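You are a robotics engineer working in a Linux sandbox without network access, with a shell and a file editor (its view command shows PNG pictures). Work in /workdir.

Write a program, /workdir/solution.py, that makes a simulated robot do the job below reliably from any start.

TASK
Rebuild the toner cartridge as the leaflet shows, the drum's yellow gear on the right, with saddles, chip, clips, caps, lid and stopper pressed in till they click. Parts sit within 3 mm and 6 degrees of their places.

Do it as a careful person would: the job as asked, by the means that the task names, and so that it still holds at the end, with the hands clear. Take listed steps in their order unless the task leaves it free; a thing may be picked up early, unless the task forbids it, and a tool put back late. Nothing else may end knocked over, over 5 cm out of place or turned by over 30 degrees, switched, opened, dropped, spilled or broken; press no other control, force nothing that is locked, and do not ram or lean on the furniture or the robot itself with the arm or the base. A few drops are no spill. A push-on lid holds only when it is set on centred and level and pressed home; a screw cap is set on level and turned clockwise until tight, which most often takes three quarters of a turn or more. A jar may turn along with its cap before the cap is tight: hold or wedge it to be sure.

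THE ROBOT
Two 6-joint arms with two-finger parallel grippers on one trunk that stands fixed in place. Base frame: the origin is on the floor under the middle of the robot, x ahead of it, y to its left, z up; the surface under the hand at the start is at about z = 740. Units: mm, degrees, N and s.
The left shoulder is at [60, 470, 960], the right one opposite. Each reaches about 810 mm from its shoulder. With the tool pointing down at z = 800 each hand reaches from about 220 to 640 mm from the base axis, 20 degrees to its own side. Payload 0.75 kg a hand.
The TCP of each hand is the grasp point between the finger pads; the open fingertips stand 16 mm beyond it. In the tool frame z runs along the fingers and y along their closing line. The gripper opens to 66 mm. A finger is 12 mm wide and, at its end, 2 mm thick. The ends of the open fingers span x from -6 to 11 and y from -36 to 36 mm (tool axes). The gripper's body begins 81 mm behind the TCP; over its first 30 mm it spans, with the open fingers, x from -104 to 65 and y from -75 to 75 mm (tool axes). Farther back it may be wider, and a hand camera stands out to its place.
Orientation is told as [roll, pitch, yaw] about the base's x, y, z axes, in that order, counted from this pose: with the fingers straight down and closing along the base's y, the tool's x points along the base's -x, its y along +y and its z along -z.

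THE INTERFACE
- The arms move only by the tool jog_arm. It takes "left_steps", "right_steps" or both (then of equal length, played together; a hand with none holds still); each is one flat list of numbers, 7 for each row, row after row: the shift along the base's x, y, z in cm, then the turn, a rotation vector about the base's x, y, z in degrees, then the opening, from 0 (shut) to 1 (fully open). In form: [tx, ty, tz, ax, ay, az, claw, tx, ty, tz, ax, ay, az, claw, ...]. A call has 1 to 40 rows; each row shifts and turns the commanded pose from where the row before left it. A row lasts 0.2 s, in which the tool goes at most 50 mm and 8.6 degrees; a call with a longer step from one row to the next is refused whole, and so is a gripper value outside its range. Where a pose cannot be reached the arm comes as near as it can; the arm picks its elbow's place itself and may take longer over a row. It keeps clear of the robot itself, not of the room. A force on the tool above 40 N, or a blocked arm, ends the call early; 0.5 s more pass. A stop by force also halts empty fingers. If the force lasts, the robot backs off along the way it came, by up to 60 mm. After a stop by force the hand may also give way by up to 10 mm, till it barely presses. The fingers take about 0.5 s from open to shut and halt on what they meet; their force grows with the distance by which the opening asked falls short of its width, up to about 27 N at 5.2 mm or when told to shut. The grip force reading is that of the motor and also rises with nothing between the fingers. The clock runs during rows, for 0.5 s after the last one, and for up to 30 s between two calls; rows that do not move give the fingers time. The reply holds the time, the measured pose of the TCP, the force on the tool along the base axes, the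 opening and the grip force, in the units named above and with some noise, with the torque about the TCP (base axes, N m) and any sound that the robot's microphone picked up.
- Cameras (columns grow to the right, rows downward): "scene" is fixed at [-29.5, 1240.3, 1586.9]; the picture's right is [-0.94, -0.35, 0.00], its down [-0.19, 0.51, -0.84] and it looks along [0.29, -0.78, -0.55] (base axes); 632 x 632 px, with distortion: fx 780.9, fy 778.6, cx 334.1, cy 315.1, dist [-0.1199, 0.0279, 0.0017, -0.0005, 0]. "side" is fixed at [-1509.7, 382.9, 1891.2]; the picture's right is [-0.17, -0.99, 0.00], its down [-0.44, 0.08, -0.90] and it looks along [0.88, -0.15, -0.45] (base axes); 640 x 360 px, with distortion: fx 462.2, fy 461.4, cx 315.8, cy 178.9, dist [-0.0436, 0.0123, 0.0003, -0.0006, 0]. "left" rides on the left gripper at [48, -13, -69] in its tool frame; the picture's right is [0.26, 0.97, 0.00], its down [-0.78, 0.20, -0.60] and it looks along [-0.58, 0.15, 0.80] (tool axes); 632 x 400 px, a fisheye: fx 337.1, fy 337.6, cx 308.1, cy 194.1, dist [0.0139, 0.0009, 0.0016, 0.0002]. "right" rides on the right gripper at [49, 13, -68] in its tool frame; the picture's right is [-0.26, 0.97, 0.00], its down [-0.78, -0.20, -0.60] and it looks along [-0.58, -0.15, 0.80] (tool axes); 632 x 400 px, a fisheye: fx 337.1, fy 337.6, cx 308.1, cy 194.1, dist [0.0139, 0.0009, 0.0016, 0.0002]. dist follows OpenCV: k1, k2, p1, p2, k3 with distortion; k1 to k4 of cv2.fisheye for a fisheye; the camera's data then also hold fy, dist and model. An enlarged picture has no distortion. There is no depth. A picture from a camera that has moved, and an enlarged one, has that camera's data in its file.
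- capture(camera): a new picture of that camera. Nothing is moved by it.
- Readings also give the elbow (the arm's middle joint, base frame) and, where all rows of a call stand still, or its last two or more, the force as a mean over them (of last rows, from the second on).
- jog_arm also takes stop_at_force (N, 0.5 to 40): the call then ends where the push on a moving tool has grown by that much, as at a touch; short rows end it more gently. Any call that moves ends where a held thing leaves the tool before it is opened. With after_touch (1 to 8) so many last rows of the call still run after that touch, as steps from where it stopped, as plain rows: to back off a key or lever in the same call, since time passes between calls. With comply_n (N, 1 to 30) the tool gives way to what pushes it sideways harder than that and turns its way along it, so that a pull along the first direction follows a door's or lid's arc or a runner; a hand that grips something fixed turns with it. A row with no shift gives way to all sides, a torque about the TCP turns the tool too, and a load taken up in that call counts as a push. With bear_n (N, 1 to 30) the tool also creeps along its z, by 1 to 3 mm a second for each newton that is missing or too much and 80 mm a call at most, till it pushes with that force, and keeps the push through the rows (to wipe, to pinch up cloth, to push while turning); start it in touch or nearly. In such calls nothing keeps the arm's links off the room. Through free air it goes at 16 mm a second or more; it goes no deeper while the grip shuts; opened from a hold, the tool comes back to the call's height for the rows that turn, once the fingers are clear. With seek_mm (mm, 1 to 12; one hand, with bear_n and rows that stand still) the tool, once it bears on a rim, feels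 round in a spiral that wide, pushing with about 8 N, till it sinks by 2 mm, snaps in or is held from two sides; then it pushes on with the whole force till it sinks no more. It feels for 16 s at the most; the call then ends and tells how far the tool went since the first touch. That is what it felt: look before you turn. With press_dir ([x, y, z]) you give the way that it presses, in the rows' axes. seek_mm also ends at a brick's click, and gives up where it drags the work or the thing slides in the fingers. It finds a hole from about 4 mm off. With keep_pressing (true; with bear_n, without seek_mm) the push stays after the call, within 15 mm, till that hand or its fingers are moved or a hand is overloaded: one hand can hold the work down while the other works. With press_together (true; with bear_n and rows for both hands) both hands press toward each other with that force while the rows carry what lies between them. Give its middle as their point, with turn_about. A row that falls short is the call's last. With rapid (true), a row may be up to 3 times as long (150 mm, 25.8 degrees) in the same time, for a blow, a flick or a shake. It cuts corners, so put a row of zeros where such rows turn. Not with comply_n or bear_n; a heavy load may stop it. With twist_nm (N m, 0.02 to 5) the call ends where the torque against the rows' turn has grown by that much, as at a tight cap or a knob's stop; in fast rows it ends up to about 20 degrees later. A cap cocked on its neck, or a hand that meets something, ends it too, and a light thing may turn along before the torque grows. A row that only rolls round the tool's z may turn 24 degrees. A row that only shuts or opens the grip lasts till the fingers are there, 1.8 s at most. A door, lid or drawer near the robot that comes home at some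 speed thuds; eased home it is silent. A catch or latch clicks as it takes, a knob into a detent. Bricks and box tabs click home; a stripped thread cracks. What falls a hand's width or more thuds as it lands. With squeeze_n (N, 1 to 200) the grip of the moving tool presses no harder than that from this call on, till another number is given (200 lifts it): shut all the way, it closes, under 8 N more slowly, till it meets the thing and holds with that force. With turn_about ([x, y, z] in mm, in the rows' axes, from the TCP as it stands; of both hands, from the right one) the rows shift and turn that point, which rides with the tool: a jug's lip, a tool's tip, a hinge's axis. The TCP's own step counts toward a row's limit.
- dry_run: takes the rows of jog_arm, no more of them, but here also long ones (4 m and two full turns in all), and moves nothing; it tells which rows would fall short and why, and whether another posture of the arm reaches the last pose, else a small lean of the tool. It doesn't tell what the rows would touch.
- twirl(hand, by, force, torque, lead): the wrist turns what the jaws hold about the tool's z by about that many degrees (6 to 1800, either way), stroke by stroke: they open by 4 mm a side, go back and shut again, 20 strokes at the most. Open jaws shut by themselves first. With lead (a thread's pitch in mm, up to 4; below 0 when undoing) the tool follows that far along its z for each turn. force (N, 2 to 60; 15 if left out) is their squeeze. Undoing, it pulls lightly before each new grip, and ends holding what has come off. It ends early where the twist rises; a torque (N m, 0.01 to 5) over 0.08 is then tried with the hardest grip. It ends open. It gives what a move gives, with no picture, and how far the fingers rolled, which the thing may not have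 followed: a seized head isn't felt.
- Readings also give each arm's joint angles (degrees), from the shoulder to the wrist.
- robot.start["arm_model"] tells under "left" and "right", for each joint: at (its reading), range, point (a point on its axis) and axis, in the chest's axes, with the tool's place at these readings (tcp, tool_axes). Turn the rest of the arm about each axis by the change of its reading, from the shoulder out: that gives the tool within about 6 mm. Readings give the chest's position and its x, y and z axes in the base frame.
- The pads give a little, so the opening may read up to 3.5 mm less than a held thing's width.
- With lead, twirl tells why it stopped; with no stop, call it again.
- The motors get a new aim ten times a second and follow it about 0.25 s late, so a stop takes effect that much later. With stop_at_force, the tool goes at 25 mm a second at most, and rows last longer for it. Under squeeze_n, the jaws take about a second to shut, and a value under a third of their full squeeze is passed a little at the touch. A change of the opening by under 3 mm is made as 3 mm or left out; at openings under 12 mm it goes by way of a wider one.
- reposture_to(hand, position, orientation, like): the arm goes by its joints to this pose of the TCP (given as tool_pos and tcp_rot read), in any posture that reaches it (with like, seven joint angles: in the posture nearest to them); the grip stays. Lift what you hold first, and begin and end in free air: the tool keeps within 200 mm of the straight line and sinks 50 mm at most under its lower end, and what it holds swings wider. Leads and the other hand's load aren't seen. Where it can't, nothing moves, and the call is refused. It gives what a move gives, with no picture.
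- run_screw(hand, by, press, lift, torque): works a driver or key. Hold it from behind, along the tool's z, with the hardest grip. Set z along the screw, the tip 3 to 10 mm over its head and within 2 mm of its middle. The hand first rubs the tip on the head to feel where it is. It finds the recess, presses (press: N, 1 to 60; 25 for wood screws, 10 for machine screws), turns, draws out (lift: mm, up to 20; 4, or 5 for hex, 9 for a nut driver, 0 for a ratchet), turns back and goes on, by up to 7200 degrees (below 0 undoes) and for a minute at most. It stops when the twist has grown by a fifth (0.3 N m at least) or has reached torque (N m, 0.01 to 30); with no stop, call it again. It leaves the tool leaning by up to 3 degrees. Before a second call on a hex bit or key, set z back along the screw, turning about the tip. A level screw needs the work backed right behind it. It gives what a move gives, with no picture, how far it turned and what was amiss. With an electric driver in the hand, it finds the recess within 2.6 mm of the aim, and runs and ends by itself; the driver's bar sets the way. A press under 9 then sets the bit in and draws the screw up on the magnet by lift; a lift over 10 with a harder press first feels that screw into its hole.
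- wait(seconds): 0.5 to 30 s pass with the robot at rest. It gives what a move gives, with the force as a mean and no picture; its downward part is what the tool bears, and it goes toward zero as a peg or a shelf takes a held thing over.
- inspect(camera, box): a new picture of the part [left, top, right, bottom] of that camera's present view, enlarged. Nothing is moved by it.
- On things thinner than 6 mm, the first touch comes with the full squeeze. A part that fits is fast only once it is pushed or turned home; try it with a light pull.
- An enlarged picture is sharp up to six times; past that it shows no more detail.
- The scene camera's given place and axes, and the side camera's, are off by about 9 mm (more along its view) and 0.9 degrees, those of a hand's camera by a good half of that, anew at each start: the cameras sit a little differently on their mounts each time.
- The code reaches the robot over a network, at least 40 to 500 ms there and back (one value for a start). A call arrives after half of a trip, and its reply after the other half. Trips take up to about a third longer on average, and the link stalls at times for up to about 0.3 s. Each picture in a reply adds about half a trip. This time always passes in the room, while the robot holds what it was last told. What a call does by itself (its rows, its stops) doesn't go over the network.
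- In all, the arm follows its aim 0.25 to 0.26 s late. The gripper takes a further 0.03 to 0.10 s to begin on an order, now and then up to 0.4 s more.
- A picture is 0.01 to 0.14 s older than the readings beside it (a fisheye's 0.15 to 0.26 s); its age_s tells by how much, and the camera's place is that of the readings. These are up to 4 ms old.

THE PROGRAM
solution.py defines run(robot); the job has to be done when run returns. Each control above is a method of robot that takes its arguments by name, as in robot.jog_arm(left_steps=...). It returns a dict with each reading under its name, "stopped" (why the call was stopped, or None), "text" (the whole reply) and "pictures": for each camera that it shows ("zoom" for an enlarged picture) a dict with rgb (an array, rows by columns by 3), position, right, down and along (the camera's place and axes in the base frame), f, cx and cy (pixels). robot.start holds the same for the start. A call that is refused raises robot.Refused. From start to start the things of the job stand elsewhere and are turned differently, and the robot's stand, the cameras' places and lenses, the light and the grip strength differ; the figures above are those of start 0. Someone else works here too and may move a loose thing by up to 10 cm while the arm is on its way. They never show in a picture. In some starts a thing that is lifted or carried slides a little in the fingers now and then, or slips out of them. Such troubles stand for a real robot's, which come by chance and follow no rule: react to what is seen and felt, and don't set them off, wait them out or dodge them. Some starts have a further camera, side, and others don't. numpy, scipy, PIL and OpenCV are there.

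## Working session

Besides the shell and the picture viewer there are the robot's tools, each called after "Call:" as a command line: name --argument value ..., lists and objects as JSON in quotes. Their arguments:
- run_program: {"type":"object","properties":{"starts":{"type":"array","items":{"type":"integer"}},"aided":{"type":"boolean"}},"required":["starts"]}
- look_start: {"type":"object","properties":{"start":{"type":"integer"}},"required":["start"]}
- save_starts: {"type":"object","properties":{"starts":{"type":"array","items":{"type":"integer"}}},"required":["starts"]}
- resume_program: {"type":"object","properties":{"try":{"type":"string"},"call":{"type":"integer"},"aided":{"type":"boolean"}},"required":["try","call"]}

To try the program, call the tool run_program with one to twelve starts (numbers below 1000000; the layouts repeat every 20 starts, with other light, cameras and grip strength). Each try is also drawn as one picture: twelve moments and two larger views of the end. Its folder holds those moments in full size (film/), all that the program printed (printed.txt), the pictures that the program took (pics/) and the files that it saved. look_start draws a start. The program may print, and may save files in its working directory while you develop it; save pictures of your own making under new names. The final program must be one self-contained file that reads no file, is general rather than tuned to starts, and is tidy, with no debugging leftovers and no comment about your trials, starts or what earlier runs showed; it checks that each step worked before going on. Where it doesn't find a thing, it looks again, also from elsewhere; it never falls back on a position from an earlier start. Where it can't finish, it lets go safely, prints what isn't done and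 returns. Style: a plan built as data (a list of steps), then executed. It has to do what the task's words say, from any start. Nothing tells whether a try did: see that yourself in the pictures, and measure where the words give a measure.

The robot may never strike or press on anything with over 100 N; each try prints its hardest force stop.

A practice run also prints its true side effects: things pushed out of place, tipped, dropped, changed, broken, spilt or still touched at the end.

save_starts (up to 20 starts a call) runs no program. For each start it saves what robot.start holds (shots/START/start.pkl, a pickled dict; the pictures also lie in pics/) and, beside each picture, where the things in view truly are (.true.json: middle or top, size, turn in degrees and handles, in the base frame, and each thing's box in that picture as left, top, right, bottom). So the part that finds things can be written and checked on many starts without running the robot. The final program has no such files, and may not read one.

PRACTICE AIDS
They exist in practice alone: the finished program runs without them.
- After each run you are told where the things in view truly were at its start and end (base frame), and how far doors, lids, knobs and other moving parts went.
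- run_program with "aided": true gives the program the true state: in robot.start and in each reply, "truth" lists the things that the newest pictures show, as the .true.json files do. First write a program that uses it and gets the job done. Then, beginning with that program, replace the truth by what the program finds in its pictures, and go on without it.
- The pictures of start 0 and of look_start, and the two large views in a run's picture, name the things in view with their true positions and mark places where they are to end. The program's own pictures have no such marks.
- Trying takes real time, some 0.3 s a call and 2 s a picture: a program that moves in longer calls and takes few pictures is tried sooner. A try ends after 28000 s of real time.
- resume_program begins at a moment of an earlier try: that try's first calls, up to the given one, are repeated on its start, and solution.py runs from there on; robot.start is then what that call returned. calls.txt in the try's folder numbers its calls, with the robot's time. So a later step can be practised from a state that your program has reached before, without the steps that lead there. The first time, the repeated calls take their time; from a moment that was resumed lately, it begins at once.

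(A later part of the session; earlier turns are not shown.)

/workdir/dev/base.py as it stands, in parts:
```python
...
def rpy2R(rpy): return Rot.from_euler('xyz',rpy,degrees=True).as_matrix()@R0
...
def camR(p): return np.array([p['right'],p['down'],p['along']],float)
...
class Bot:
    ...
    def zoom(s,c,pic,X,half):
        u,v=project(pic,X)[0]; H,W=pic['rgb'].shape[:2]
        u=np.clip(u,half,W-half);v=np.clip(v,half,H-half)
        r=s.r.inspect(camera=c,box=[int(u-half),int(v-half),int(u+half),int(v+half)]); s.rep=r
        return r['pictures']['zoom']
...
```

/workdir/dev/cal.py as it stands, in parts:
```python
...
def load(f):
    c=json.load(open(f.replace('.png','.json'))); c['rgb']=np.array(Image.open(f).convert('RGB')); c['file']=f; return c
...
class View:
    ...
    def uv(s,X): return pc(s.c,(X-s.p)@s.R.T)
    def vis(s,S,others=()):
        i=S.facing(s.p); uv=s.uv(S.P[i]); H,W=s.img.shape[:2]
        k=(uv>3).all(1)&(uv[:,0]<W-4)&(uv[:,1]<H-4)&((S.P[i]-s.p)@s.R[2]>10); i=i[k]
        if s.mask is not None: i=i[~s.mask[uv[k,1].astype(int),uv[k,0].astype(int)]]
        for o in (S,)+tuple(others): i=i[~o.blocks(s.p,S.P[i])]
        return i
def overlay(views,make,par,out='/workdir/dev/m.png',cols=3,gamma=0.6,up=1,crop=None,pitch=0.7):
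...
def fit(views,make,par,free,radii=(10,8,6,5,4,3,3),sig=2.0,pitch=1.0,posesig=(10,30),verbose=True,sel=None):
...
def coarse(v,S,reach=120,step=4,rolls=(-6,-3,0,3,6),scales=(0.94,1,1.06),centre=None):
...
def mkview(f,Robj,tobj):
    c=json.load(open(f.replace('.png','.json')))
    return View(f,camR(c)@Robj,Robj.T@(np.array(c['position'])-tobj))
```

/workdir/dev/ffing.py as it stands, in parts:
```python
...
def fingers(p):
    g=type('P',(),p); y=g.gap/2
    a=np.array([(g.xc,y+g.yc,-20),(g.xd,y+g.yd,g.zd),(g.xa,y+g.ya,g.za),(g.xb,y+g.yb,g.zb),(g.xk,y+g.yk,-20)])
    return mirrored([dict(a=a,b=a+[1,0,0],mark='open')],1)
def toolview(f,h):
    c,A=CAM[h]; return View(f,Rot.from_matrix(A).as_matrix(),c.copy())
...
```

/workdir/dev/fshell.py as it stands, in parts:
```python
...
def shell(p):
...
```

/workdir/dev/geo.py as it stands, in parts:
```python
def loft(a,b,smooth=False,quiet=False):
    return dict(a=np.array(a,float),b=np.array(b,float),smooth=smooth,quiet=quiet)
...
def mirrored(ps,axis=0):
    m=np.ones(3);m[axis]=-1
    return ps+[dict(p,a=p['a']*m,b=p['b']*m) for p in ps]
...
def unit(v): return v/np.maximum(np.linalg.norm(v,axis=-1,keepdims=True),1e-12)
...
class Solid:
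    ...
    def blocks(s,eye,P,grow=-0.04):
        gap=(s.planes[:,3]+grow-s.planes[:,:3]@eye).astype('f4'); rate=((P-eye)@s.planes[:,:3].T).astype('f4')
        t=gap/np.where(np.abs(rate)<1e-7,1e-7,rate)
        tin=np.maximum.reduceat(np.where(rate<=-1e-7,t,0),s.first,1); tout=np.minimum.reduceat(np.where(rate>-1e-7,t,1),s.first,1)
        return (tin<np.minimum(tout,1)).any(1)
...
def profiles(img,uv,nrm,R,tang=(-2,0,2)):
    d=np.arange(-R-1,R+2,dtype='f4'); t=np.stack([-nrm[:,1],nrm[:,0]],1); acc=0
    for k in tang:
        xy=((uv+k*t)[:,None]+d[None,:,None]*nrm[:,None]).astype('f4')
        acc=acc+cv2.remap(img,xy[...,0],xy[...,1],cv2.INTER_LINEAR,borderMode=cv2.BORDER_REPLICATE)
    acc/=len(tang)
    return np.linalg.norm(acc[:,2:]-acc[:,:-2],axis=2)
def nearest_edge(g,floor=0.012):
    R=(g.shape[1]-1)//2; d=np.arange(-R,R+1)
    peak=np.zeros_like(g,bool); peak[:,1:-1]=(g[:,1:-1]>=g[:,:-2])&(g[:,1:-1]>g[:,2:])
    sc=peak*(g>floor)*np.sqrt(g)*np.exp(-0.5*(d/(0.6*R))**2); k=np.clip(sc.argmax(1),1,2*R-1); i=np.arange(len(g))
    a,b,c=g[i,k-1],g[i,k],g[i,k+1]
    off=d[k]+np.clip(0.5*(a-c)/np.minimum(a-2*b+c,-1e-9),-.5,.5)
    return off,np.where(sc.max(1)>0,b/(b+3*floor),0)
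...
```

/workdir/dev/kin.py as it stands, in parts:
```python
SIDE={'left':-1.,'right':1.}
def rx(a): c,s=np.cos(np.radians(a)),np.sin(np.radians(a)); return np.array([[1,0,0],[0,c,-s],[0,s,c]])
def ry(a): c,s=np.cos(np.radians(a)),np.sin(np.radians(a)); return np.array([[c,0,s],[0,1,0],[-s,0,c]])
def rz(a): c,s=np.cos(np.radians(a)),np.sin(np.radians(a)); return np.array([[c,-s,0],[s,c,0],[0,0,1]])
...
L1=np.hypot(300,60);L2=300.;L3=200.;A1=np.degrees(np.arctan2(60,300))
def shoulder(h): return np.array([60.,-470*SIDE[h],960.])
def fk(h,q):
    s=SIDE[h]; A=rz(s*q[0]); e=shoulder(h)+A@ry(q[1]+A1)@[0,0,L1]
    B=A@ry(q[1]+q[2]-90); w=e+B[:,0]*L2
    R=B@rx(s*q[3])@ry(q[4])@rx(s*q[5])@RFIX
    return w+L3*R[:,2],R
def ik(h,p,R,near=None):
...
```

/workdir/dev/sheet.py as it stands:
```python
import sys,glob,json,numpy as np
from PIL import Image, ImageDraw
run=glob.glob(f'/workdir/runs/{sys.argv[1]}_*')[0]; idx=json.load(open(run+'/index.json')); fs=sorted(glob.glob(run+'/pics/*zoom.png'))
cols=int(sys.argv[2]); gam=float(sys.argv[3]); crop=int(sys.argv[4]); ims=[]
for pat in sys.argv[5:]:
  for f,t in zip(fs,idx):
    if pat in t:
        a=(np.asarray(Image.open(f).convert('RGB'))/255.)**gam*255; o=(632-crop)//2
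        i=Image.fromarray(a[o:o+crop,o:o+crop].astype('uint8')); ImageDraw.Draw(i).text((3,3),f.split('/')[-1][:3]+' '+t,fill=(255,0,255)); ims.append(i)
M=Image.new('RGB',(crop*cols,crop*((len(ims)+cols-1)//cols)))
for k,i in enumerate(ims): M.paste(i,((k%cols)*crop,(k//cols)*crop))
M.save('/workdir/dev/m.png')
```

View /workdir/dev/m.png

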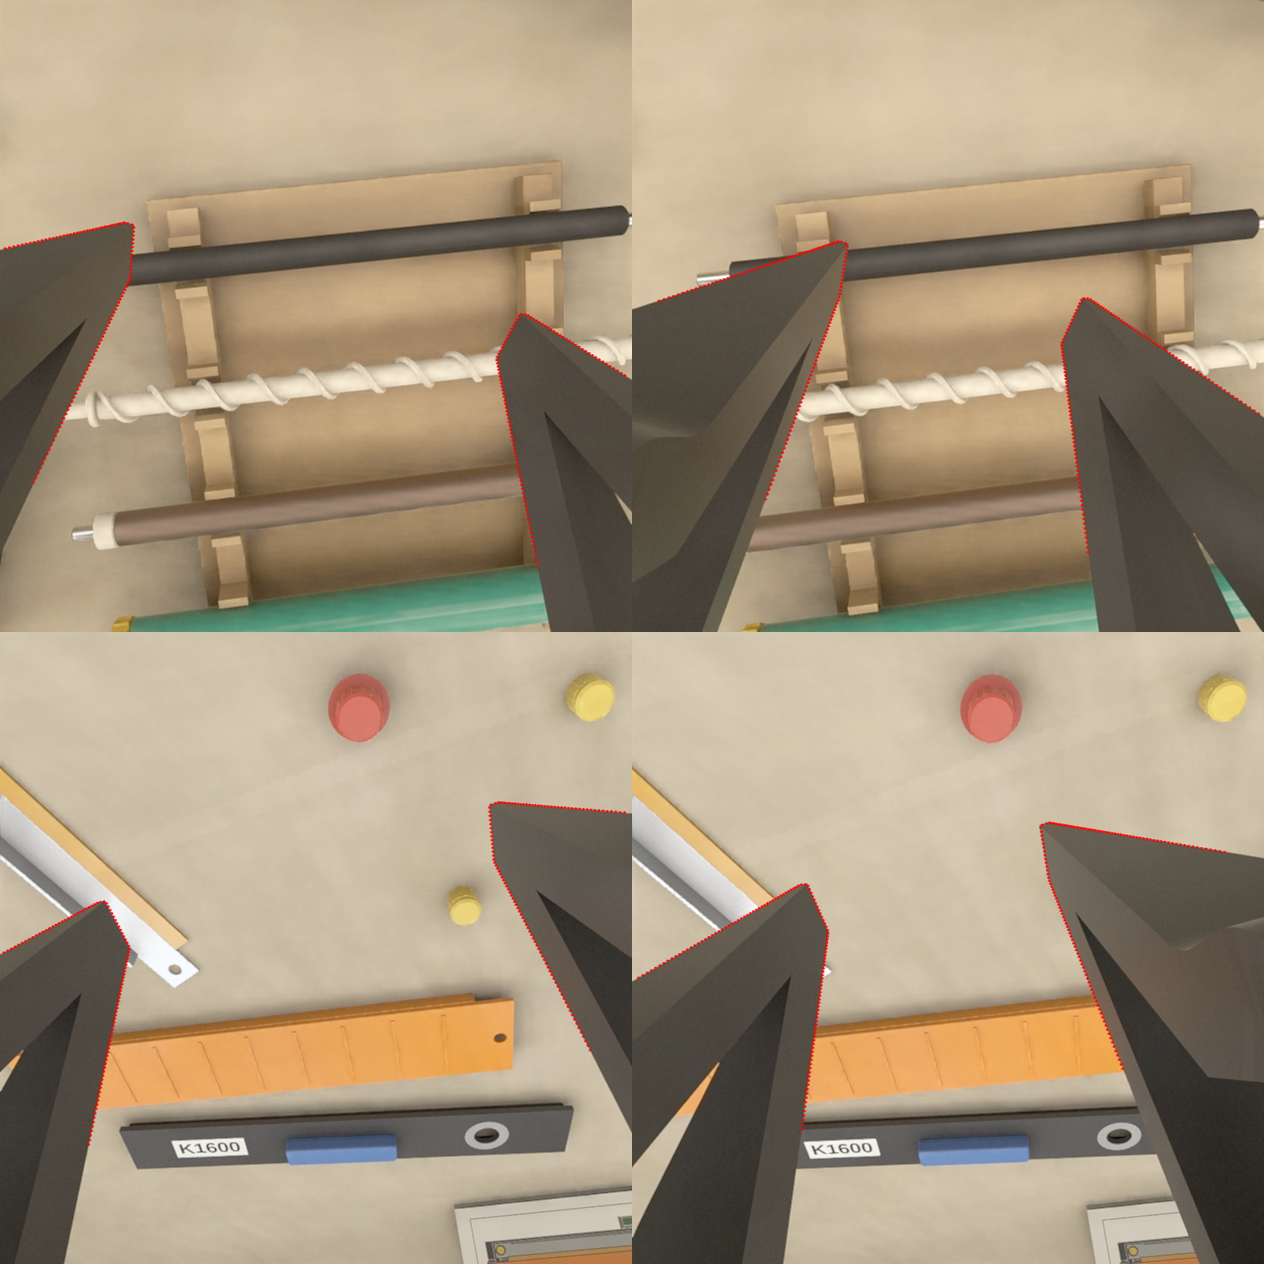

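```bash
cd /workdir; export OMP_NUM_THREADS=1 OPENBLAS_NUM_THREADS=1; ls shots/0 shots/0/pics; cat > dev/ffing2.py <<'EOF'
exec(open('/workdir/dev/ffing.py').read().split("if __name__")[0])
par=pickle.load(open('dev/fing.pkl','rb')); par['gap']=65.9; S=Solid(fingers(par),0.5); out={'left':[],'right':[]}
for k in range(20):
    st=pickle.load(open(f'shots/{k}/start.pkl','rb'))
    for h in('left','right'):
        f=glob.glob(f'shots/{k}/pics/*{h}.png')[0]; v=toolview(f,h); c=v.c
        R=rpy2R(st[h+'_tcp_rot']); v.R=Rot.from_matrix(camR(c)@R).as_matrix(); v.p=R.T@(np.array(c['position'])-st[h+'_tool_pos']); R0_,p0=v.R,v.p
        par['gap']=st[h+'_finger_gap']
        s=coarse(v,S,reach=40,step=2,rolls=(0,),scales=np.arange(.88,1.13,.015))
        fit([v],fingers,par,[],radii=(6,4,3,2,2,2),posesig=(.3,10),pitch=.5,verbose=False)
        i=v.vis(S);P=S.P[i];uv=v.uv(P);t=unit(v.uv(P+0.05*S.T[i])-uv);off,w=nearest_edge(profiles(v.img,uv,np.stack([-t[:,1],t[:,0]],1),3))
        inl=np.mean((np.abs(off)<0.5)&(w>0)); r=np.r_[v.p-p0,Rot.from_matrix(R0_.T@v.R).inv().as_rotvec(degrees=True),inl]
        if k<4: print(k,h,p0.round(1),Rot.from_matrix(R0_).as_rotvec(degrees=True).round(2),c['f'],c['cx'],c['cy'],r.round(2))
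        if inl>0.6: out[h].append(r)
for h in out: a=np.array(out[h]); print(h,len(a),a.mean(0).round(2),a.std(0).round(2),np.abs(a-a.mean(0)).max(0).round(1))
EOF
python3 dev/ffing2.py
```

```text
shots/0:
pics
start.pkl

shots/0/pics:
000_left.json
000_left.png
000_left.true.json
000_right.json
000_right.png
000_right.true.json
000_scene.json
000_scene.png
000_scene.true.json
000_side.json
000_side.png
000_side.true.json
0 left [ 48.4 -11.8 -70.2] [ 31.18  24.01 -72.52] 337.1 308.1 194.1 [-7.    5.06  4.95  0.02 -0.56  0.87  0.75]
0 right [ 48.9  13.7 -69.4] [  25.69   33.37 -100.82] 337.1 308.1 194.1 [-4.34 -5.18 -5.15  0.07 -0.73 -0.94  0.78]
1 left [ 48.  -11.  -70.4] [ 31.19  24.   -72.32] 337.1 308.1 194.1 [ 2.06 -7.31 -7.52  0.1  -0.46  0.04  0.91]
1 right [ 46.9  13.3 -70.5] [  25.83   33.38 -100.67] 337.1 308.1 194.1 [-0.02 -3.52 -1.   -0.01 -0.43  0.06  0.91]
2 left [ 47.8 -11.7 -70. ] [ 31.06  23.93 -72.31] 337.1 308.1 194.1 [-7.36  5.46 -0.31 -0.42 -1.14  0.45  0.85]
2 right [ 46.9  13.  -70.1] [  25.55   33.32 -100.67] 337.1 308.1 194.1 [ 2.28  4.97 -5.71 -0.28 -0.67  0.1   0.94]
3 left [ 47.4 -11.4 -70.8] [ 31.17  24.1  -72.59] 337.1 308.1 194.1 [-4.21 -1.75  2.72 -0.11 -1.43 -0.07  0.85]
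3 right [ 46.7  13.3 -70.7] [  25.68   33.42 -100.96] 337.1 308.1 194.1 [-7.69 -0.28  5.68 -0.36 -1.1   0.24  0.84]
left 20 [-3.88  1.82 -0.37 -0.09 -0.94  0.12  0.85] [4.55 3.71 5.13 0.18 0.35 0.44 0.08] [ 9.8  9.1 10.3  0.4  0.6  1.3  0.2]
right 20 [-2.81  0.93  0.24 -0.09 -0.85 -0.05  0.9 ] [3.89 2.94 5.34 0.21 0.27 0.3  0.05] [ 6.7  6.3 11.1  0.5  0.5  0.9  0.1]
```

```bash
cd /workdir; export OMP_NUM_THREADS=1 OPENBLAS_NUM_THREADS=1; cat > dev/fkin.py <<'EOF'
exec(open('/workdir/dev/fshell.py').read().split("if __name__")[0])
import sys
par.update(pickle.load(open('dev/shell.pkl','rb'))[0]); par['ribw']=0.7; S=Solid(shell(par),2.0)
def hand(gap):
    y=gap/2
    return mirrored([loft([(3.5,y,16),(-6,y,15),(-6,y+1.6,15),(3.5,y+1.6,16)],[(19,y+3,-22),(-18,y+3,-22),(-14,y+17,-22),(13,y+17,-22)]),box(-26,21,y+3,y+30,-66,-22)],1)
def quality(v,S):
    i=v.vis(S);P=S.P[i];uv=v.uv(P);t=unit(v.uv(P+0.05*S.T[i])-uv);off,w=nearest_edge(profiles(v.img,uv,np.stack([-t[:,1],t[:,0]],1),3))
    return np.mean((np.abs(off)<0.7)&(w>0)),len(i)
def fingermask(v,h,Rt,pt,grow=7):
    H=Solid(hand(66),50); c=v.c; u,w=np.meshgrid(np.arange(0,632,8)+4,np.arange(0,632,8)+4)
    d=np.stack([(u-c['cx'])/c['f'],(w-c['cy'])/c['f'],0*u+1],-1).reshape(-1,3)@camR(c)@Rt; eye=Rt.T@(np.array(c['position'])-pt)+[-3,0,0]
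    return cv2.resize(H.blocks(eye,eye+d*300,grow).reshape(79,79).astype('u1'),(632,632),interpolation=0)>0
if __name__=='__main__':
  for run in sys.argv[1:]:
    sh,data=pickle.load(open(f'runs/{run}/data.pkl','rb')); fs=sorted(glob.glob(f'runs/{run}/pics/*zoom.png'))
    Ro=rz(sh['yaw']); to=np.array(sh['centre'][:2]+[740.])+Ro@[0,9.5,0]; views=[]
    for f,d in zip(fs,data):
        v=mkview(f,Ro,to); Rt=rpy2R(d['rot']); v.mask=fingermask(v,d['h'],Rt,np.array(d['pos']))
        d['mount']=(Rt.T@(np.array(v.c['position'])-d['pos']),camR(v.c)@Rt); d['file']=f
        coarse(v,S,reach=100,rolls=(-6,-3,0,3,6),scales=(.92,.96,1,1.04,1.08))
        fit([v],shell,par,[],radii=(10,7,5,4,3,2,2),pitch=2.0,verbose=False)
        d['R'],d['p'],d['q']=v.R,v.p,quality(v,S); views.append(v)
    print(run,[round(d['q'][0],2) for d in data])
    pickle.dump((sh,data),open(f'dev/kin_{run}.pkl','wb'))
  overlay(views[::10],shell,par,gamma=0.5,up=0.8)
EOF
time (python3 dev/fkin.py 012_start16 012_start3 & python3 dev/fkin.py 012_start5; wait)
```

```text
012_start5 [np.float64(0.63), np.float64(0.63), np.float64(0.62), np.float64(0.61), np.float64(0.67), np.float64(0.67), np.float64(0.61), np.float64(0.63), np.float64(0.42), np.float64(0.42), np.float64(0.71), np.float64(0.41), np.float64(0.65), np.float64(0.65), np.float64(0.73), np.float64(0.71), np.float64(0.71), np.float64(0.73), np.float64(0.63), np.float64(0.62), np.float64(0.7), np.float64(0.68), np.float64(0.63), np.float64(0.64), np.float64(0.68), np.float64(0.66), np.float64(0.67), np.float64(0.69), np.float64(0.46), np.float64(0.42), np.float64(0.38), np.float64(0.38), np.float64(0.38), np.float64(0.3), np.float64(0.61), np.float64(0.72), np.float64(0.65), np.float64(0.65), np.float64(0.26), np.float64(0.33), np.float64(0.71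), np.float64(0.68), np.float64(0.67), np.float64(0.67), np.float64(0.67), np.float64(0.68), np.float64(0.67), np.float64(0.71), np.float64(0.63), np.float64(0.65), np.float64(0.72), np.float64(0.73), np.float64(0.62), np.float64(0.62), np.float64(0.46), np.float64(0.36)]
012_start16 [np.float64(0.63), np.float64(0.63), np.float64(0.66), np.float64(0.67), np.float64(0.64), np.float64(0.67), np.float64(0.63), np.float64(0.64), np.float64(0.67), np.float64(0.65), np.float64(0.61), np.float64(0.59), np.float64(0.61), np.float64(0.62), np.float64(0.61), np.float64(0.6), np.float64(0.66), np.float64(0.6), np.float64(0.61), np.float64(0.58), np.float64(0.67), np.float64(0.66), np.float64(0.55), np.float64(0.56), np.float64(0.46), np.float64(0.39), np.float64(0.49), np.float64(0.63), np.float64(0.66), np.float64(0.66), np.float64(0.6), np.float64(0.59), np.float64(0.66), np.float64(0.65), np.float64(0.58), np.float64(0.66), np.float64(0.67), np.float64(0.66), np.float64(0.61), np.float64(0.59), np.float64(0.6), np.float64(0.61), np.float64(0.63), np.float64(0.46), np.float64(0.68), np.float64(0.69), np.float64(0.44), np.float64(0.46), np.float64(0.58), np.float64(0.59), np.float64(0.45), np.float64(0.62), np.float64(0.65), np.float64(0.64), np.float64(0.64), np.float64(0.66)]
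012_start3 [np.float64(0.63), np.float64(0.62), np.float64(0.46), np.float64(0.51), np.float64(0.64), np.float64(0.67), np.float64(0.64), np.float64(0.64), np.float64(0.61), np.float64(0.62), np.float64(0.62), np.float64(0.61), np.float64(0.46), np.float64(0.46), np.float64(0.54), np.float64(0.58), np.float64(0.62), np.float64(0.61), np.float64(0.55), np.float64(0.57), np.float64(0.41), np.float64(0.42), np.float64(0.53), np.float64(0.51), np.float64(0.58), np.float64(0.52), np.float64(0.6), np.float64(0.32), np.float64(0.67), np.float64(0.63), np.float64(0.61), np.float64(0.62), np.float64(0.64), np.float64(0.64), np.float64(0.67), np.float64(0.69), np.float64(0.62), np.float64(0.6), np.float64(0.55), np.float64(0.64), np.float64(0.63), np.float64(0.62), np.float64(0.46), np.float64(0.42), np.float64(0.68), np.float64(0.66), np.float64(0.55), np.float64(0.66), np.float64(0.72), np.float64(0.7), np.float64(0.62), np.float64(0.65), np.float64(0.68), np.float64(0.67), np.float64(0.64), np.float64(0.64)]
real	6m14.847s
user	7m44.603s
sys	1m35.375s
```

View /workdir/dev/m.png

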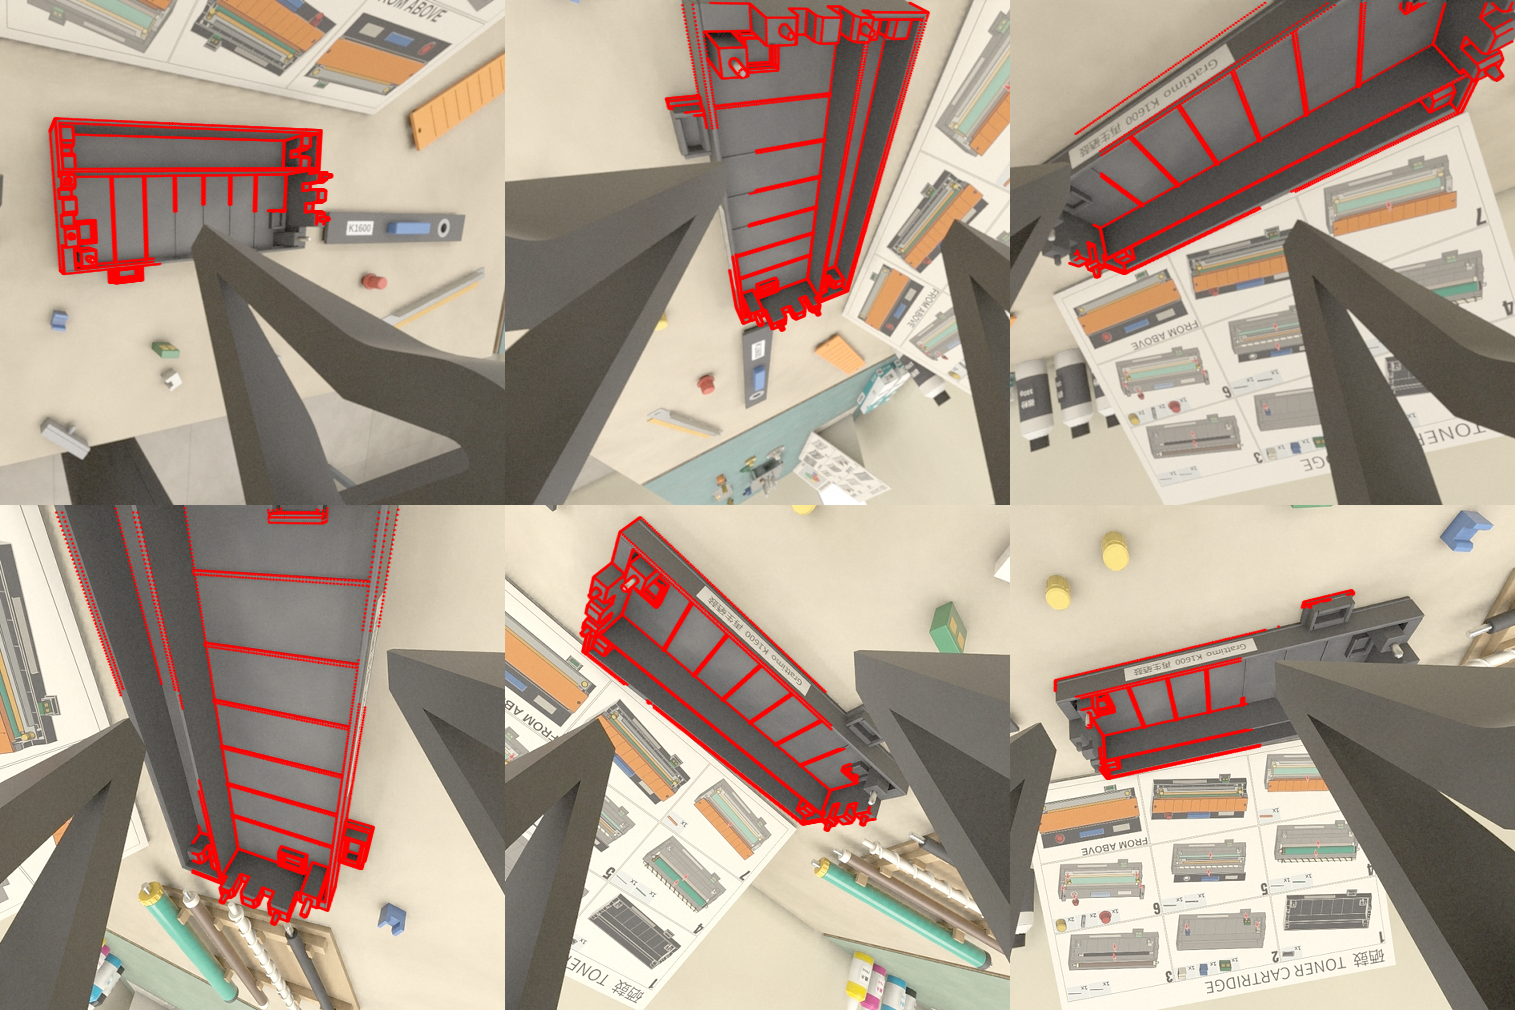

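```bash
cd /workdir; export OMP_NUM_THREADS=1 OPENBLAS_NUM_THREADS=1; cat > dev/fkin2.py <<'EOF'
exec(open('/workdir/dev/cal.py').read())
np.set_printoptions(precision=2,suppress=True,linewidth=170)
def axes(h,q):
    s=SIDE[h]; A=rz(s*q[0]); o=shoulder(h); e=o+A@ry(q[1]+A1)@[0,0,L1]
    B=A@ry(q[1]+q[2]-90); w=e+B[:,0]*L2; C=B@rx(s*q[3]); D=C@ry(q[4])
    return np.array([o,o,e,w,w,w]),np.array([[0,0,s],A[:,1],A[:,1],s*B[:,0],C[:,1],s*D[:,0]])
def torque(h,q,m=(0.5,0.9,0.9),com=(-10,0,-110)):
    O,U=axes(h,q); p,R=fk(h,q); g=np.array([0,0,-9.81e-3])
    P=[O[2],O[3],p+R@com]; t=np.zeros(6)
    for j in range(6):
        for k,(X,mm) in enumerate(zip(P,m)): 
            if (k==0 and j>=2) or (k==1 and j>=3): continue
            t[j]+=np.cross(X-O[j],g*mm)@U[j]
    return t
D={}
for run in('012_start16','012_start3','012_start5'):
    sh,data=pickle.load(open(f'dev/kin_{run}.pkl','rb')); D[run]=sh,data
if __name__=='__main__':
  for run,(sh,data) in D.items():
    print(run)
    for h in('left','right'):
        ds=[d for d in data if d['h']==h]
        M=np.array([d['mount'][0] for d in ds]); print(h,'mount',M.mean(0),M.std(0),np.array([Rot.from_matrix(d['mount'][1]).as_rotvec(degrees=True) for d in ds]).std(0))
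        E=np.array([np.r_[fk(h,d['q1'])[0]-d['pos'],Rot.from_matrix(fk(h,d['q1'])[1]@rpy2R(d['rot']).T).as_rotvec(degrees=True)] for d in ds]); print('  fk-read',E.mean(0),E.std(0))
        lag=np.array([d['cmd']-d['q1'] for d in ds]); s=np.array([d['s'] for d in ds]); T=np.array([torque(h,d['q1']) for d in ds])
        hw=(lag*s)[::2]/2+(lag*s)[1::2]/2; c=lag[::2]/2+lag[1::2]/2
        print('  half',hw.mean(0),hw.std(0),'\n  centre',c.mean(0),c.std(0),'\n  settle',np.mean([(d['q1']-d['q0'])*d['s'] for d in ds],0),'tau',T.mean(0),T.std(0))
        for j in (1,2,3,4): print('   j',j+1,'half~|tau|',np.polyfit(np.abs(T[::2,j]),hw[:,j],1),'centre~tau',np.polyfit(T[::2,j],c[:,j],1),end='')
        print()
EOF
python3 dev/fkin2.py; python3 -c "
import pickle; print(pickle.load(open('/workdir/runs/012_start3/data.pkl','rb'))[1][0]['text'])"
```

```text
012_start16
left mount [ 47.18 -12.91 -70.15] [0.65 0.98 0.31] [0.09 0.08 0.03]
  fk-read [ 0.11 -0.28 -0.6   0.04  0.01 -0.07] [0.31 0.23 0.31 0.06 0.05 0.05]
  half [0.25 0.75 0.21 0.15 0.03 0.28] [0.05 0.1  0.14 0.07 0.1  0.08] 
  centre [ 0.12 -0.8   0.49 -0.59 -1.18  0.41] [0.32 0.66 1.21 0.99 1.45 0.91] 
  settle [0.04 0.09 0.1  0.03 0.06 0.04] tau [ 0.    9.99  5.13 -0.04  0.12  0.  ] [0.   1.52 0.19 0.19 0.17 0.02]
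   j 2 half~|tau| [0.05 0.2 ] centre~tau [-0.21  1.31]   j 3 half~|tau| [-0.4   2.27] centre~tau [-0.18  1.4 ]   j 4 half~|tau| [0.38 0.1 ] centre~tau [ 0.37 -0.57]   j 5 half~|tau| [0.1  0.01] centre~tau [ 1.04 -1.31]
right mount [ 48.22  12.76 -70.46] [0.55 0.53 0.21] [0.08 0.07 0.04]
  fk-read [ 0.27  0.29 -0.56 -0.03  0.01  0.04] [0.27 0.31 0.29 0.06 0.06 0.05]
  half [0.25 0.76 0.31 0.1  0.14 0.29] [0.05 0.11 0.19 0.1  0.12 0.12] 
  centre [ 0.14 -0.81  0.05 -0.5  -0.7   0.32] [0.22 0.82 1.59 0.73 1.48 0.63] 
  settle [0.01 0.06 0.14 0.03 0.05 0.02] tau [ 0.   10.51  5.29 -0.    0.17  0.01] [0.   0.87 0.17 0.14 0.12 0.02]
   j 2 half~|tau| [ 0.08 -0.03] centre~tau [-0.34  2.77]   j 3 half~|tau| [-0.34  2.13] centre~tau [  2.03 -10.68]   j 4 half~|tau| [-0.65  0.17] centre~tau [ 1.75 -0.5 ]   j 5 half~|tau| [-0.1   0.16] centre~tau [ 1.6  -0.97]
012_start3
left mount [ 48.11 -12.21 -70.38] [0.88 0.97 0.29] [0.07 0.07 0.03]
  fk-read [ 0.34 -0.3  -0.42  0.03 -0.02 -0.05] [0.25 0.25 0.35 0.06 0.05 0.05]
  half [0.19 0.75 0.27 0.12 0.09 0.24] [0.06 0.07 0.1  0.16 0.13 0.17] 
  centre [ 0.1  -0.77  0.43 -1.07 -1.27  1.26] [0.31 0.99 1.77 1.51 1.94 1.49] 
  settle [0.01 0.06 0.1  0.05 0.03 0.03] tau [ 0.   10.16  5.18  0.15  0.25 -0.01] [0.   0.96 0.22 0.16 0.12 0.03]
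   j 2 half~|tau| [0.01 0.69] centre~tau [-0.42  3.47]   j 3 half~|tau| [-0.08  0.68] centre~tau [  3.18 -16.03]   j 4 half~|tau| [0.31 0.07] centre~tau [ 2.11 -1.38]   j 5 half~|tau| [0.29 0.01] centre~tau [-3.92 -0.29]
right mount [ 46.97  12.65 -70.09] [0.46 1.04 0.33] [0.09 0.06 0.03]
  fk-read [ 0.2   0.33 -0.5  -0.02  0.    0.04] [0.28 0.27 0.32 0.05 0.04 0.05]
  half [0.27 0.76 0.42 0.1  0.07 0.14] [0.04 0.12 0.18 0.09 0.11 0.09] 
  centre [ 0.05 -0.3  -1.2  -0.32  0.33  0.43] [0.29 0.42 0.88 1.18 0.88 1.1 ] 
  settle [0.02 0.08 0.1  0.05 0.07 0.05] tau [ 0.   10.65  5.3   0.07  0.22  0.  ] [0.   0.6  0.13 0.18 0.12 0.03]
   j 2 half~|tau| [ 0.14 -0.72] centre~tau [-0.04  0.08]   j 3 half~|tau| [-0.32  2.09] centre~tau [-0.92  3.69]   j 4 half~|tau| [-0.05  0.1 ] centre~tau [ 0.38 -0.35]   j 5 half~|tau| [-0.03  0.07] centre~tau [-3.82  1.17]
012_start5
left mount [ 47.78 -12.14 -70.08] [0.8  0.54 0.38] [0.08 0.06 0.03]
  fk-read [ 0.17 -0.29 -0.48  0.01  0.01 -0.05] [0.31 0.25 0.36 0.05 0.06 0.06]
  half [0.28 0.79 0.32 0.13 0.16 0.16] [0.05 0.14 0.28 0.1  0.19 0.19] 
  centre [ 0.16 -1.01  0.65 -0.83 -0.91  0.8 ] [0.32 0.78 1.44 1.09 1.25 1.04] 
  settle [0.   0.06 0.07 0.04 0.03 0.03] tau [ 0.   10.66  5.17  0.04  0.11  0.  ] [0.   0.99 0.25 0.17 0.14 0.02]
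   j 2 half~|tau| [0.06 0.11] centre~tau [-0.41  3.35]   j 3 half~|tau| [-0.2   1.34] centre~tau [ 0.55 -2.18]   j 4 half~|tau| [0.27 0.09] centre~tau [-1.56 -0.76]   j 5 half~|tau| [0.29 0.11] centre~tau [ 4.3 -1.4]
right mount [ 47.61  12.18 -70.08] [0.54 0.58 0.28] [0.08 0.08 0.06]
  fk-read [ 0.2   0.23 -0.54 -0.03  0.01  0.04] [0.32 0.24 0.33 0.06 0.07 0.06]
  half [0.21 0.68 0.36 0.1  0.15 0.28] [0.07 0.14 0.23 0.11 0.15 0.09] 
  centre [ 0.27 -0.72 -0.32 -0.63 -0.48  0.65] [0.35 0.79 1.42 1.04 1.43 1.04] 
  settle [0.03 0.06 0.1  0.03 0.02 0.03] tau [ 0.   10.01  5.04 -0.03  0.05  0.  ] [0.   1.08 0.28 0.21 0.09 0.02]
   j 2 half~|tau| [0.03 0.35] centre~tau [-0.18  1.12]   j 3 half~|tau| [0.04 0.15] centre~tau [-0.68  3.09]   j 4 half~|tau| [0.04 0.09] centre~tau [ 1.68 -0.59]   j 5 half~|tau| [0.19 0.13] centre~tau [10.37 -1.06]
time_s: 27.9
left_tool_pos: [505.9, 150.6, 916.7]
left_tcp_rot: [14.0, 31.6, 177.7]
left_contact_force: [-4.5, 4.5, -0.3]
left_mean force: [-5.25, 4.64, 0.81]
left_ft_torque: [0.08, 0.05, -0.03]
left_finger_gap: 66.1
left_grip_force: 0.0
left_joint angles: [37.6, 22.2, 0.0, 94.2, -11.1, 30.1, -140.7]
left_elbow: [193.9, 367.2, 1215.0]
right_tool_pos: [279.0, -430.9, 984.4]
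right_tcp_rot: [0.4, -0.2, 0.2]
right_contact_force: [0.4, 1.0, 1.2]
right_mean force: [-0.78, 0.64, 1.12]
right_ft_torque: [0.0, 0.03, -0.04]
right_finger_gap: 66.1
right_grip_force: 0.0
right_joint angles: [9.8, -24.3, 0.0, 128.5, 0.4, 75.6, 9.5]
right_elbow: [-8.0, -482.0, 1258.0]
chest position: [-0.1, 0.1, 960.0]
chest axes: [[1.0, 0.0, 0.0], [0.0, 1.0, 0.0], [0.0, 0.0, 1.0]]
```

```bash
cd /workdir; export OMP_NUM_THREADS=1 OPENBLAS_NUM_THREADS=1; cat > dev/fkin3.py <<'EOF'
exec(open('/workdir/dev/fkin2.py').read().split("if __name__")[0])
for run,(sh,data) in D.items():
    for h in('left','right'):
        ds=[d for d in data if d['h']==h]
        M=np.array([d['mount'][0] for d in ds]); Rs=np.array([rpy2R(d['rot']) for d in ds])
        A=np.concatenate([np.c_[np.eye(3),R.T] for R in Rs]); x=np.linalg.lstsq(A,M.ravel(),rcond=None)[0]
        print(run,h,'mount/base',x,'res',(A@x-M.ravel()).reshape(-1,3).std(0),'pair',(M[::2]-M[1::2]).std(0)/1.41)
        s=np.array([d['s'] for d in ds]); T=np.array([torque(h,d['q1']) for d in ds])
        def f(x):
            o=[]
            for d,t in zip(ds,T):
                p,R=fk(h,d['cmd']); q=ik(h,p+x[:3],R@Rot.from_rotvec(x[3:6],degrees=True).as_matrix())
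                o.append(q-d['q1']-x[6:12]*d['s']-x[12:18]-x[18:24]*(t-T.mean(0)))
            return np.r_[np.ravel(o),x[12:24]*0.02]
        r=least_squares(f,np.zeros(24)); x=r.x
        print('   off',x[:6],'half',x[6:12],'\n   centre',x[12:18],'slope',x[18:],'res',r.fun[:-12].reshape(-1,6).std(0))
EOF
python3 dev/fkin3.py
```

```text
012_start16 left mount/base [ 47.79 -12.65 -69.48   0.3   -1.16   0.92] res [0.18 0.16 0.2 ] pair [0.23 0.18 0.25]
   off [ 1.04 -1.01  7.16  1.09 -0.86  0.01] half [0.25 0.74 0.21 0.15 0.03 0.28] 
   centre [-0.11 -1.17 -0.25  0.06 -0.44 -0.  ] slope [-0.   -0.15  0.01 -0.72 -0.73  1.52] res [0.08 0.15 0.21 0.15 0.2  0.18]
012_start16 right mount/base [ 47.74  12.71 -69.32  -0.64  -0.78   1.  ] res [0.17 0.2  0.22] pair [0.18 0.19 0.26]
   off [-0.88  0.75 10.28 -0.88 -0.7  -0.15] half [0.25 0.76 0.32 0.1  0.14 0.29] 
   centre [ 0.1  -1.49 -0.73 -0.04  0.35 -0.  ] slope [ 0.   -0.04 -0.84 -0.41 -0.31  1.16] res [0.07 0.12 0.24 0.13 0.17 0.19]
012_start3 left mount/base [ 47.77 -12.58 -69.5    0.42   1.28   0.97] res [0.17 0.16 0.17] pair [0.19 0.15 0.16]
   off [ 0.83 -0.13  8.84  1.07 -0.93 -0.02] half [0.19 0.74 0.27 0.12 0.09 0.24] 
   centre [-0.13 -1.39 -0.36  0.01 -0.27 -0.  ] slope [-0.   -0.16 -0.16 -0.78 -0.36  1.72] res [0.11 0.16 0.22 0.22 0.18 0.25]
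012_start3 right mount/base [ 47.8   12.66 -69.4    1.03   0.44   1.1 ] res [0.14 0.19 0.22] pair [0.12 0.22 0.29]
   off [-0.66 -2.4   8.85 -0.89 -0.85  0.12] half [0.27 0.76 0.42 0.1  0.07 0.14] 
   centre [-0.16 -1.91  0.05  0.17 -0.14  0.  ] slope [-0.   -0.15 -0.11 -0.74 -0.86 -1.6 ] res [0.07 0.16 0.28 0.16 0.18 0.17]
012_start5 left mount/base [ 47.83 -12.67 -69.48   0.86   0.66   0.7 ] res [0.16 0.15 0.17] pair [0.13 0.15 0.13]
   off [-0.29 -1.64  9.68  1.12 -0.75  0.26] half [0.28 0.79 0.33 0.13 0.16 0.16] 
   centre [ 0.08 -1.6  -0.2  -0.02 -0.08 -0.  ] slope [ 0.   -0.11 -0.13 -0.56 -0.16 -0.77] res [0.08 0.15 0.32 0.15 0.22 0.23]
012_start5 right mount/base [ 47.75  12.69 -69.38   0.87  -0.23   0.77] res [0.14 0.11 0.18] pair [0.15 0.1  0.19]
   off [ 0.95 -1.15  7.25 -0.78 -1.14 -0.01] half [0.21 0.67 0.36 0.1  0.15 0.28] 
   centre [-0.15 -1.42 -0.46  0.06  0.07 -0.01] slope [-0.   -0.09 -0.07 -0.73 -0.43  3.23] res [0.1  0.17 0.28 0.16 0.18 0.14]
```

```bash
cd /workdir; export OMP_NUM_THREADS=1 OPENBLAS_NUM_THREADS=1; cat runs/012_start3/pics/008_zoom.json | head -c 600; echo; cat > dev/fkin4.py <<'EOF'
exec(open('/workdir/dev/fkin2.py').read().split("if __name__")[0])
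MOUNT={h:(np.array([47.8,12.67*SIDE[h],-69.45]),Rot.from_matrix(np.array([d['mount'][1] for d in D['012_start3'][1] if d['h']==h])).mean().as_matrix()) for h in SIDE}
def rv(x): return Rot.from_rotvec(x,degrees=True).as_matrix()
def model(run,h,feats,show=False):
    sh,data=D[run]; ds=[d for d in data if d['h']==h and d['q'][0]>0.57]
    Q=np.array([ik(h,np.array(d['pos']),rpy2R(d['rot'])) for d in ds])
    for q,d in zip(Q,ds):
        if d['q1'][4]<0: q[:]=d['q1']
    T=np.array([torque(h,q) for q in Q]); s=np.array([d['s'] for d in ds])
    F=[(n,j,fn(Q,T,s)[:,j]) for n,js,fn in feats for j in js]
    def f(x):
        Ro=rz(sh['yaw']+x[14]); to=np.array(sh['centre'][:2]+[740.])+Ro@[0,9.5,0]+[x[12],x[13],x[15]]; o=[]
        dq=np.tile(x[:6],(len(ds),1))
        for k,(n,j,v) in enumerate(F): dq[:,j]+=x[16+k]*v
        for d,q in zip(ds,Q+dq):
            p,R=fk(h,q); c=p+R@(MOUNT[h][0]+x[6:9]); A=MOUNT[h][1]@rv(x[9:12]).T@R.T
            At=d['R']@Ro.T; ct=to+Ro@d['p']
            e=Rot.from_matrix(At.T@A).as_rotvec(degrees=True); tip=R@(np.array([0,0,16])-MOUNT[h][0])
            o.append(np.r_[ct+rv(e)@tip-c-tip,e*3])
        return np.r_[np.ravel(o),x[:6]*.2,x[6:9]*.1,x[9:12]*1,x[12:16]*[2,2,2,2],x[16:]*.1]
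    r=least_squares(f,np.zeros(16+len(F)),loss='soft_l1'); x=r.x; E=r.fun[:6*len(ds)].reshape(-1,6)/[1,1,1,3,3,3]
    print(run,h,len(ds),'mad',1.48*np.median(np.abs(E),0),'off',x[:6],'mount',x[6:12],'shell',x[12:16]); print('      ',' '.join(f'{n}{j+1}={v:.2f}' for (n,j,_),v in zip(F,x[16:])))
    if show: print(np.c_[E,Q,T[:,3:]])
    return x,E,Q,T
if __name__=='__main__':
  for name,feats in (('offsets',[]),('sag',[('t',(1,2,3,4),lambda Q,T,s:T-T.mean(0))]),('sag+dir+play',[('t',(1,2,3,4),lambda Q,T,s:T-T.mean(0)),('s',range(6),lambda Q,T,s:s),('p',(3,4,5),lambda Q,T,s:np.tanh(T/[1,1,1,.05,.05,.01]))])):
    print(name)
    for run in D:
        for h in SIDE: model(run,h,feats)
EOF
python3 dev/fkin4.py
```

```text
offsets
012_start16 left 23 mad [0.29 0.54 0.92 0.17 0.14 0.07] off [-0.59  0.05  0.01  1.27  0.38 -1.4 ] mount [ 8.09 -3.74 -3.03 -0.25 -0.13  0.08] shell [-0.05  0.01  0.4  -0.19]
       
012_start16 right 24 mad [0.53 0.79 0.65 0.18 0.13 0.11] off [ 0.67  1.05 -1.06 -3.    1.24 -3.14] mount [ 1.35  2.57 -9.86 -0.31  0.2  -0.11] shell [-0.41 -0.96  0.43 -0.21]
       
012_start3 left 15 mad [0.68 0.69 0.45 0.16 0.2  0.14] off [ 0.44  0.42 -0.45 -1.7   0.89 -2.14] mount [-1.22 -0.92 -0.65 -0.29 -0.62  0.09] shell [-2.1   1.28  0.17 -0.23]
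       
012_start3 right 24 mad [0.26 0.54 0.5  0.16 0.12 0.1 ] off [-0.58 -0.33  0.44  1.48  0.01 -0.65] mount [-6.1   0.27  5.25 -0.28  0.   -0.03] shell [0.46 0.37 0.53 0.06]
       
012_start5 left 25 mad [0.33 0.35 0.35 0.17 0.13 0.08] off [-0.7  -0.25  0.35  2.91 -1.09  1.75] mount [ 6.04 -1.5  -6.82 -0.59 -0.24 -0.06] shell [ 0.7  -2.05 -0.11  0.04]
       
012_start5 right 18 mad [0.53 0.83 0.69 0.16 0.14 0.11] off [ 0.27  0.82 -1.13 -2.63  2.82 -4.4 ] mount [-0.4  -2.24  3.49 -0.38  0.08 -0.12] shell [-1.82 -2.52 -0.36 -0.04]
       
sag
012_start16 left 23 mad [0.33 0.49 0.62 0.15 0.15 0.08] off [-0.59  0.03  0.06  1.26  0.35 -1.37] mount [ 8.11 -3.78 -3.22 -0.24 -0.14  0.08] shell [-0.09  0.06  0.42 -0.08]
       t2=0.02 t3=0.07 t4=-0.24 t5=0.04
012_start16 right 24 mad [0.55 0.87 0.59 0.17 0.18 0.1 ] off [ 0.68  1.16 -1.19 -3.    1.26 -3.1 ] mount [  1.38   2.53 -10.36  -0.29   0.22  -0.12] shell [-0.35 -0.7   0.4  -0.13]
       t2=0.05 t3=-0.36 t4=-0.55 t5=-0.37
012_start3 left 15 mad [0.29 0.57 0.38 0.15 0.15 0.21] off [ 0.35  1.07 -1.07 -1.69  0.87 -2.21] mount [-0.93 -0.7  -3.42 -0.29 -0.63  0.09] shell [-0.82  0.68  0.19 -0.23]
       t2=-0.02 t3=-0.38 t4=-1.14 t5=-0.81
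012_start3 right 24 mad [0.27 0.42 0.45 0.18 0.11 0.11] off [-0.58 -0.42  0.55  1.49 -0.03 -0.66] mount [-6.12  0.28  5.47 -0.29  0.   -0.04] shell [0.28 0.22 0.55 0.08]
       t2=0.02 t3=0.22 t4=0.20 t5=-0.18
012_start5 left 25 mad [0.31 0.25 0.43 0.23 0.16 0.08] off [-0.76 -0.58  0.81  2.91 -1.22  1.75] mount [ 5.98 -1.53 -6.26 -0.6  -0.21 -0.06] shell [ 0.52 -0.88 -0.05  0.18]
       t2=0.04 t3=0.17 t4=0.44 t5=-0.13
012_start5 right 18 mad [0.46 0.94 0.55 0.22 0.17 0.1 ] off [ 0.27  1.4  -1.87 -2.59  2.9  -4.34] mount [-0.43 -2.13  2.09 -0.35  0.23 -0.11] shell [-0.6  -0.57 -0.45 -0.1 ]
       t2=-0.02 t3=-0.37 t4=-1.26 t5=-1.11
sag+dir+play
012_start16 left 23 mad [0.28 0.44 0.57 0.14 0.14 0.06] off [-0.59  0.04  0.04  1.29  0.39 -1.39] mount [ 8.11 -3.81 -3.24 -0.23 -0.14  0.08] shell [-0.08  0.04  0.41 -0.07]
       t2=0.02 t3=0.11 t4=-0.47 t5=0.35 s1=-0.00 s2=0.00 s3=0.01 s4=0.01 s5=-0.00 s6=0.03 p4=0.07 p5=-0.06 p6=0.02
012_start16 right 24 mad [0.44 0.68 0.57 0.17 0.17 0.07] off [ 0.69  1.2  -1.28 -3.    0.81 -3.13] mount [  1.38   2.46 -10.19  -0.28   0.22  -0.12] shell [-0.29 -0.52  0.42 -0.11]
       t2=0.07 t3=-0.54 t4=-0.53 t5=-0.64 s1=0.00 s2=0.02 s3=0.03 s4=-0.00 s5=0.00 s6=-0.00 p4=0.01 p5=0.53 p6=0.07
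012_start3 left 15 mad [0.47 0.7  0.5  0.19 0.15 0.14] off [ 0.26  1.18 -1.23 -1.68 -1.01 -2.44] mount [-0.99 -0.6  -3.64 -0.36 -0.63  0.1 ] shell [-0.54  0.53  0.02 -0.18]
       t2=-0.01 t3=-0.54 t4=-2.48 t5=-1.88 s1=0.01 s2=0.00 s3=0.02 s4=0.00 s5=-0.02 s6=0.03 p4=0.25 p5=1.99 p6=0.21
012_start3 right 24 mad [0.33 0.41 0.38 0.17 0.14 0.12] off [-0.58 -0.42  0.57  1.5   0.12 -0.66] mount [-6.11  0.28  5.39 -0.29  0.01 -0.04] shell [0.26 0.21 0.55 0.05]
       t2=0.02 t3=0.23 t4=0.32 t5=-0.16 s1=0.01 s2=0.00 s3=0.01 s4=0.00 s5=0.01 s6=-0.01 p4=-0.05 p5=-0.18 p6=-0.04
012_start5 left 25 mad [0.46 0.22 0.43 0.22 0.15 0.12] off [-0.76 -0.59  0.87  2.93 -1.28  1.78] mount [ 6.   -1.55 -6.41 -0.6  -0.21 -0.06] shell [ 0.47 -0.75 -0.03  0.15]
       t2=0.03 t3=0.20 t4=0.90 t5=-0.25 s1=0.00 s2=-0.00 s3=-0.00 s4=-0.01 s5=-0.00 s6=0.00 p4=-0.12 p5=0.01 p6=-0.05
012_start5 right 18 mad [0.41 0.82 0.57 0.22 0.15 0.08] off [ 0.28  1.43 -2.01 -2.55  2.86 -4.33] mount [-0.41 -2.15  2.57 -0.35  0.23 -0.11] shell [-0.47 -0.44 -0.46 -0.1 ]
       t2=0.02 t3=-0.66 t4=-0.51 t5=-2.85 s1=0.00 s2=0.00 s3=-0.01 s4=-0.01 s5=0.03 s6=0.01 p4=-0.11 p5=0.29 p6=0.05cat: runs/012_start3/pics/008_zoom.json: No such file or directory
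```

```bash
cd /workdir
python3 -c "
import json,collections
for r in ('008','009'): print(collections.Counter([t.split()[0] for t in json.load(open(f'/workdir/runs/{r}_start16/index.json'))]))
print(json.load(open('/workdir/runs/008_start16/index.json')))"; python3 dev/sheet.py 008 5 0.8 380 blue white chip
```

```text
Counter({'bearing': 6, 'white': 4, 'blue': 4, 'wiper': 4, 'hopper': 4, 'chippocket': 3, 'endL': 3, 'endR': 3, 'counter': 2})
Counter({'drum': 11, 'hopper': 6, 'charge': 3, 'toner': 3, 'developer': 3, 'imaging': 3})
['white roller saddle0', 'white roller saddle0', 'white roller saddle0', 'blue roller saddle0', 'blue roller saddle0', 'blue roller saddle0', 'wiper clip1', 'bearing cap0', 'chippocket', 'chippocket', 'endL', 'endR', 'endL', 'white roller saddle0', 'blue roller saddle0', 'counter chip0', 'counter chip0', 'wiper clip1', 'wiper clip1', 'wiper clip1', 'hopper stopper0', 'hopper stopper0', 'hopper stopper0', 'hopper stopper0', 'bearing cap0', 'bearing cap0', 'bearing cap0', 'bearing cap1', 'bearing cap1', 'chippocket', 'endL', 'endR', 'endR']
```

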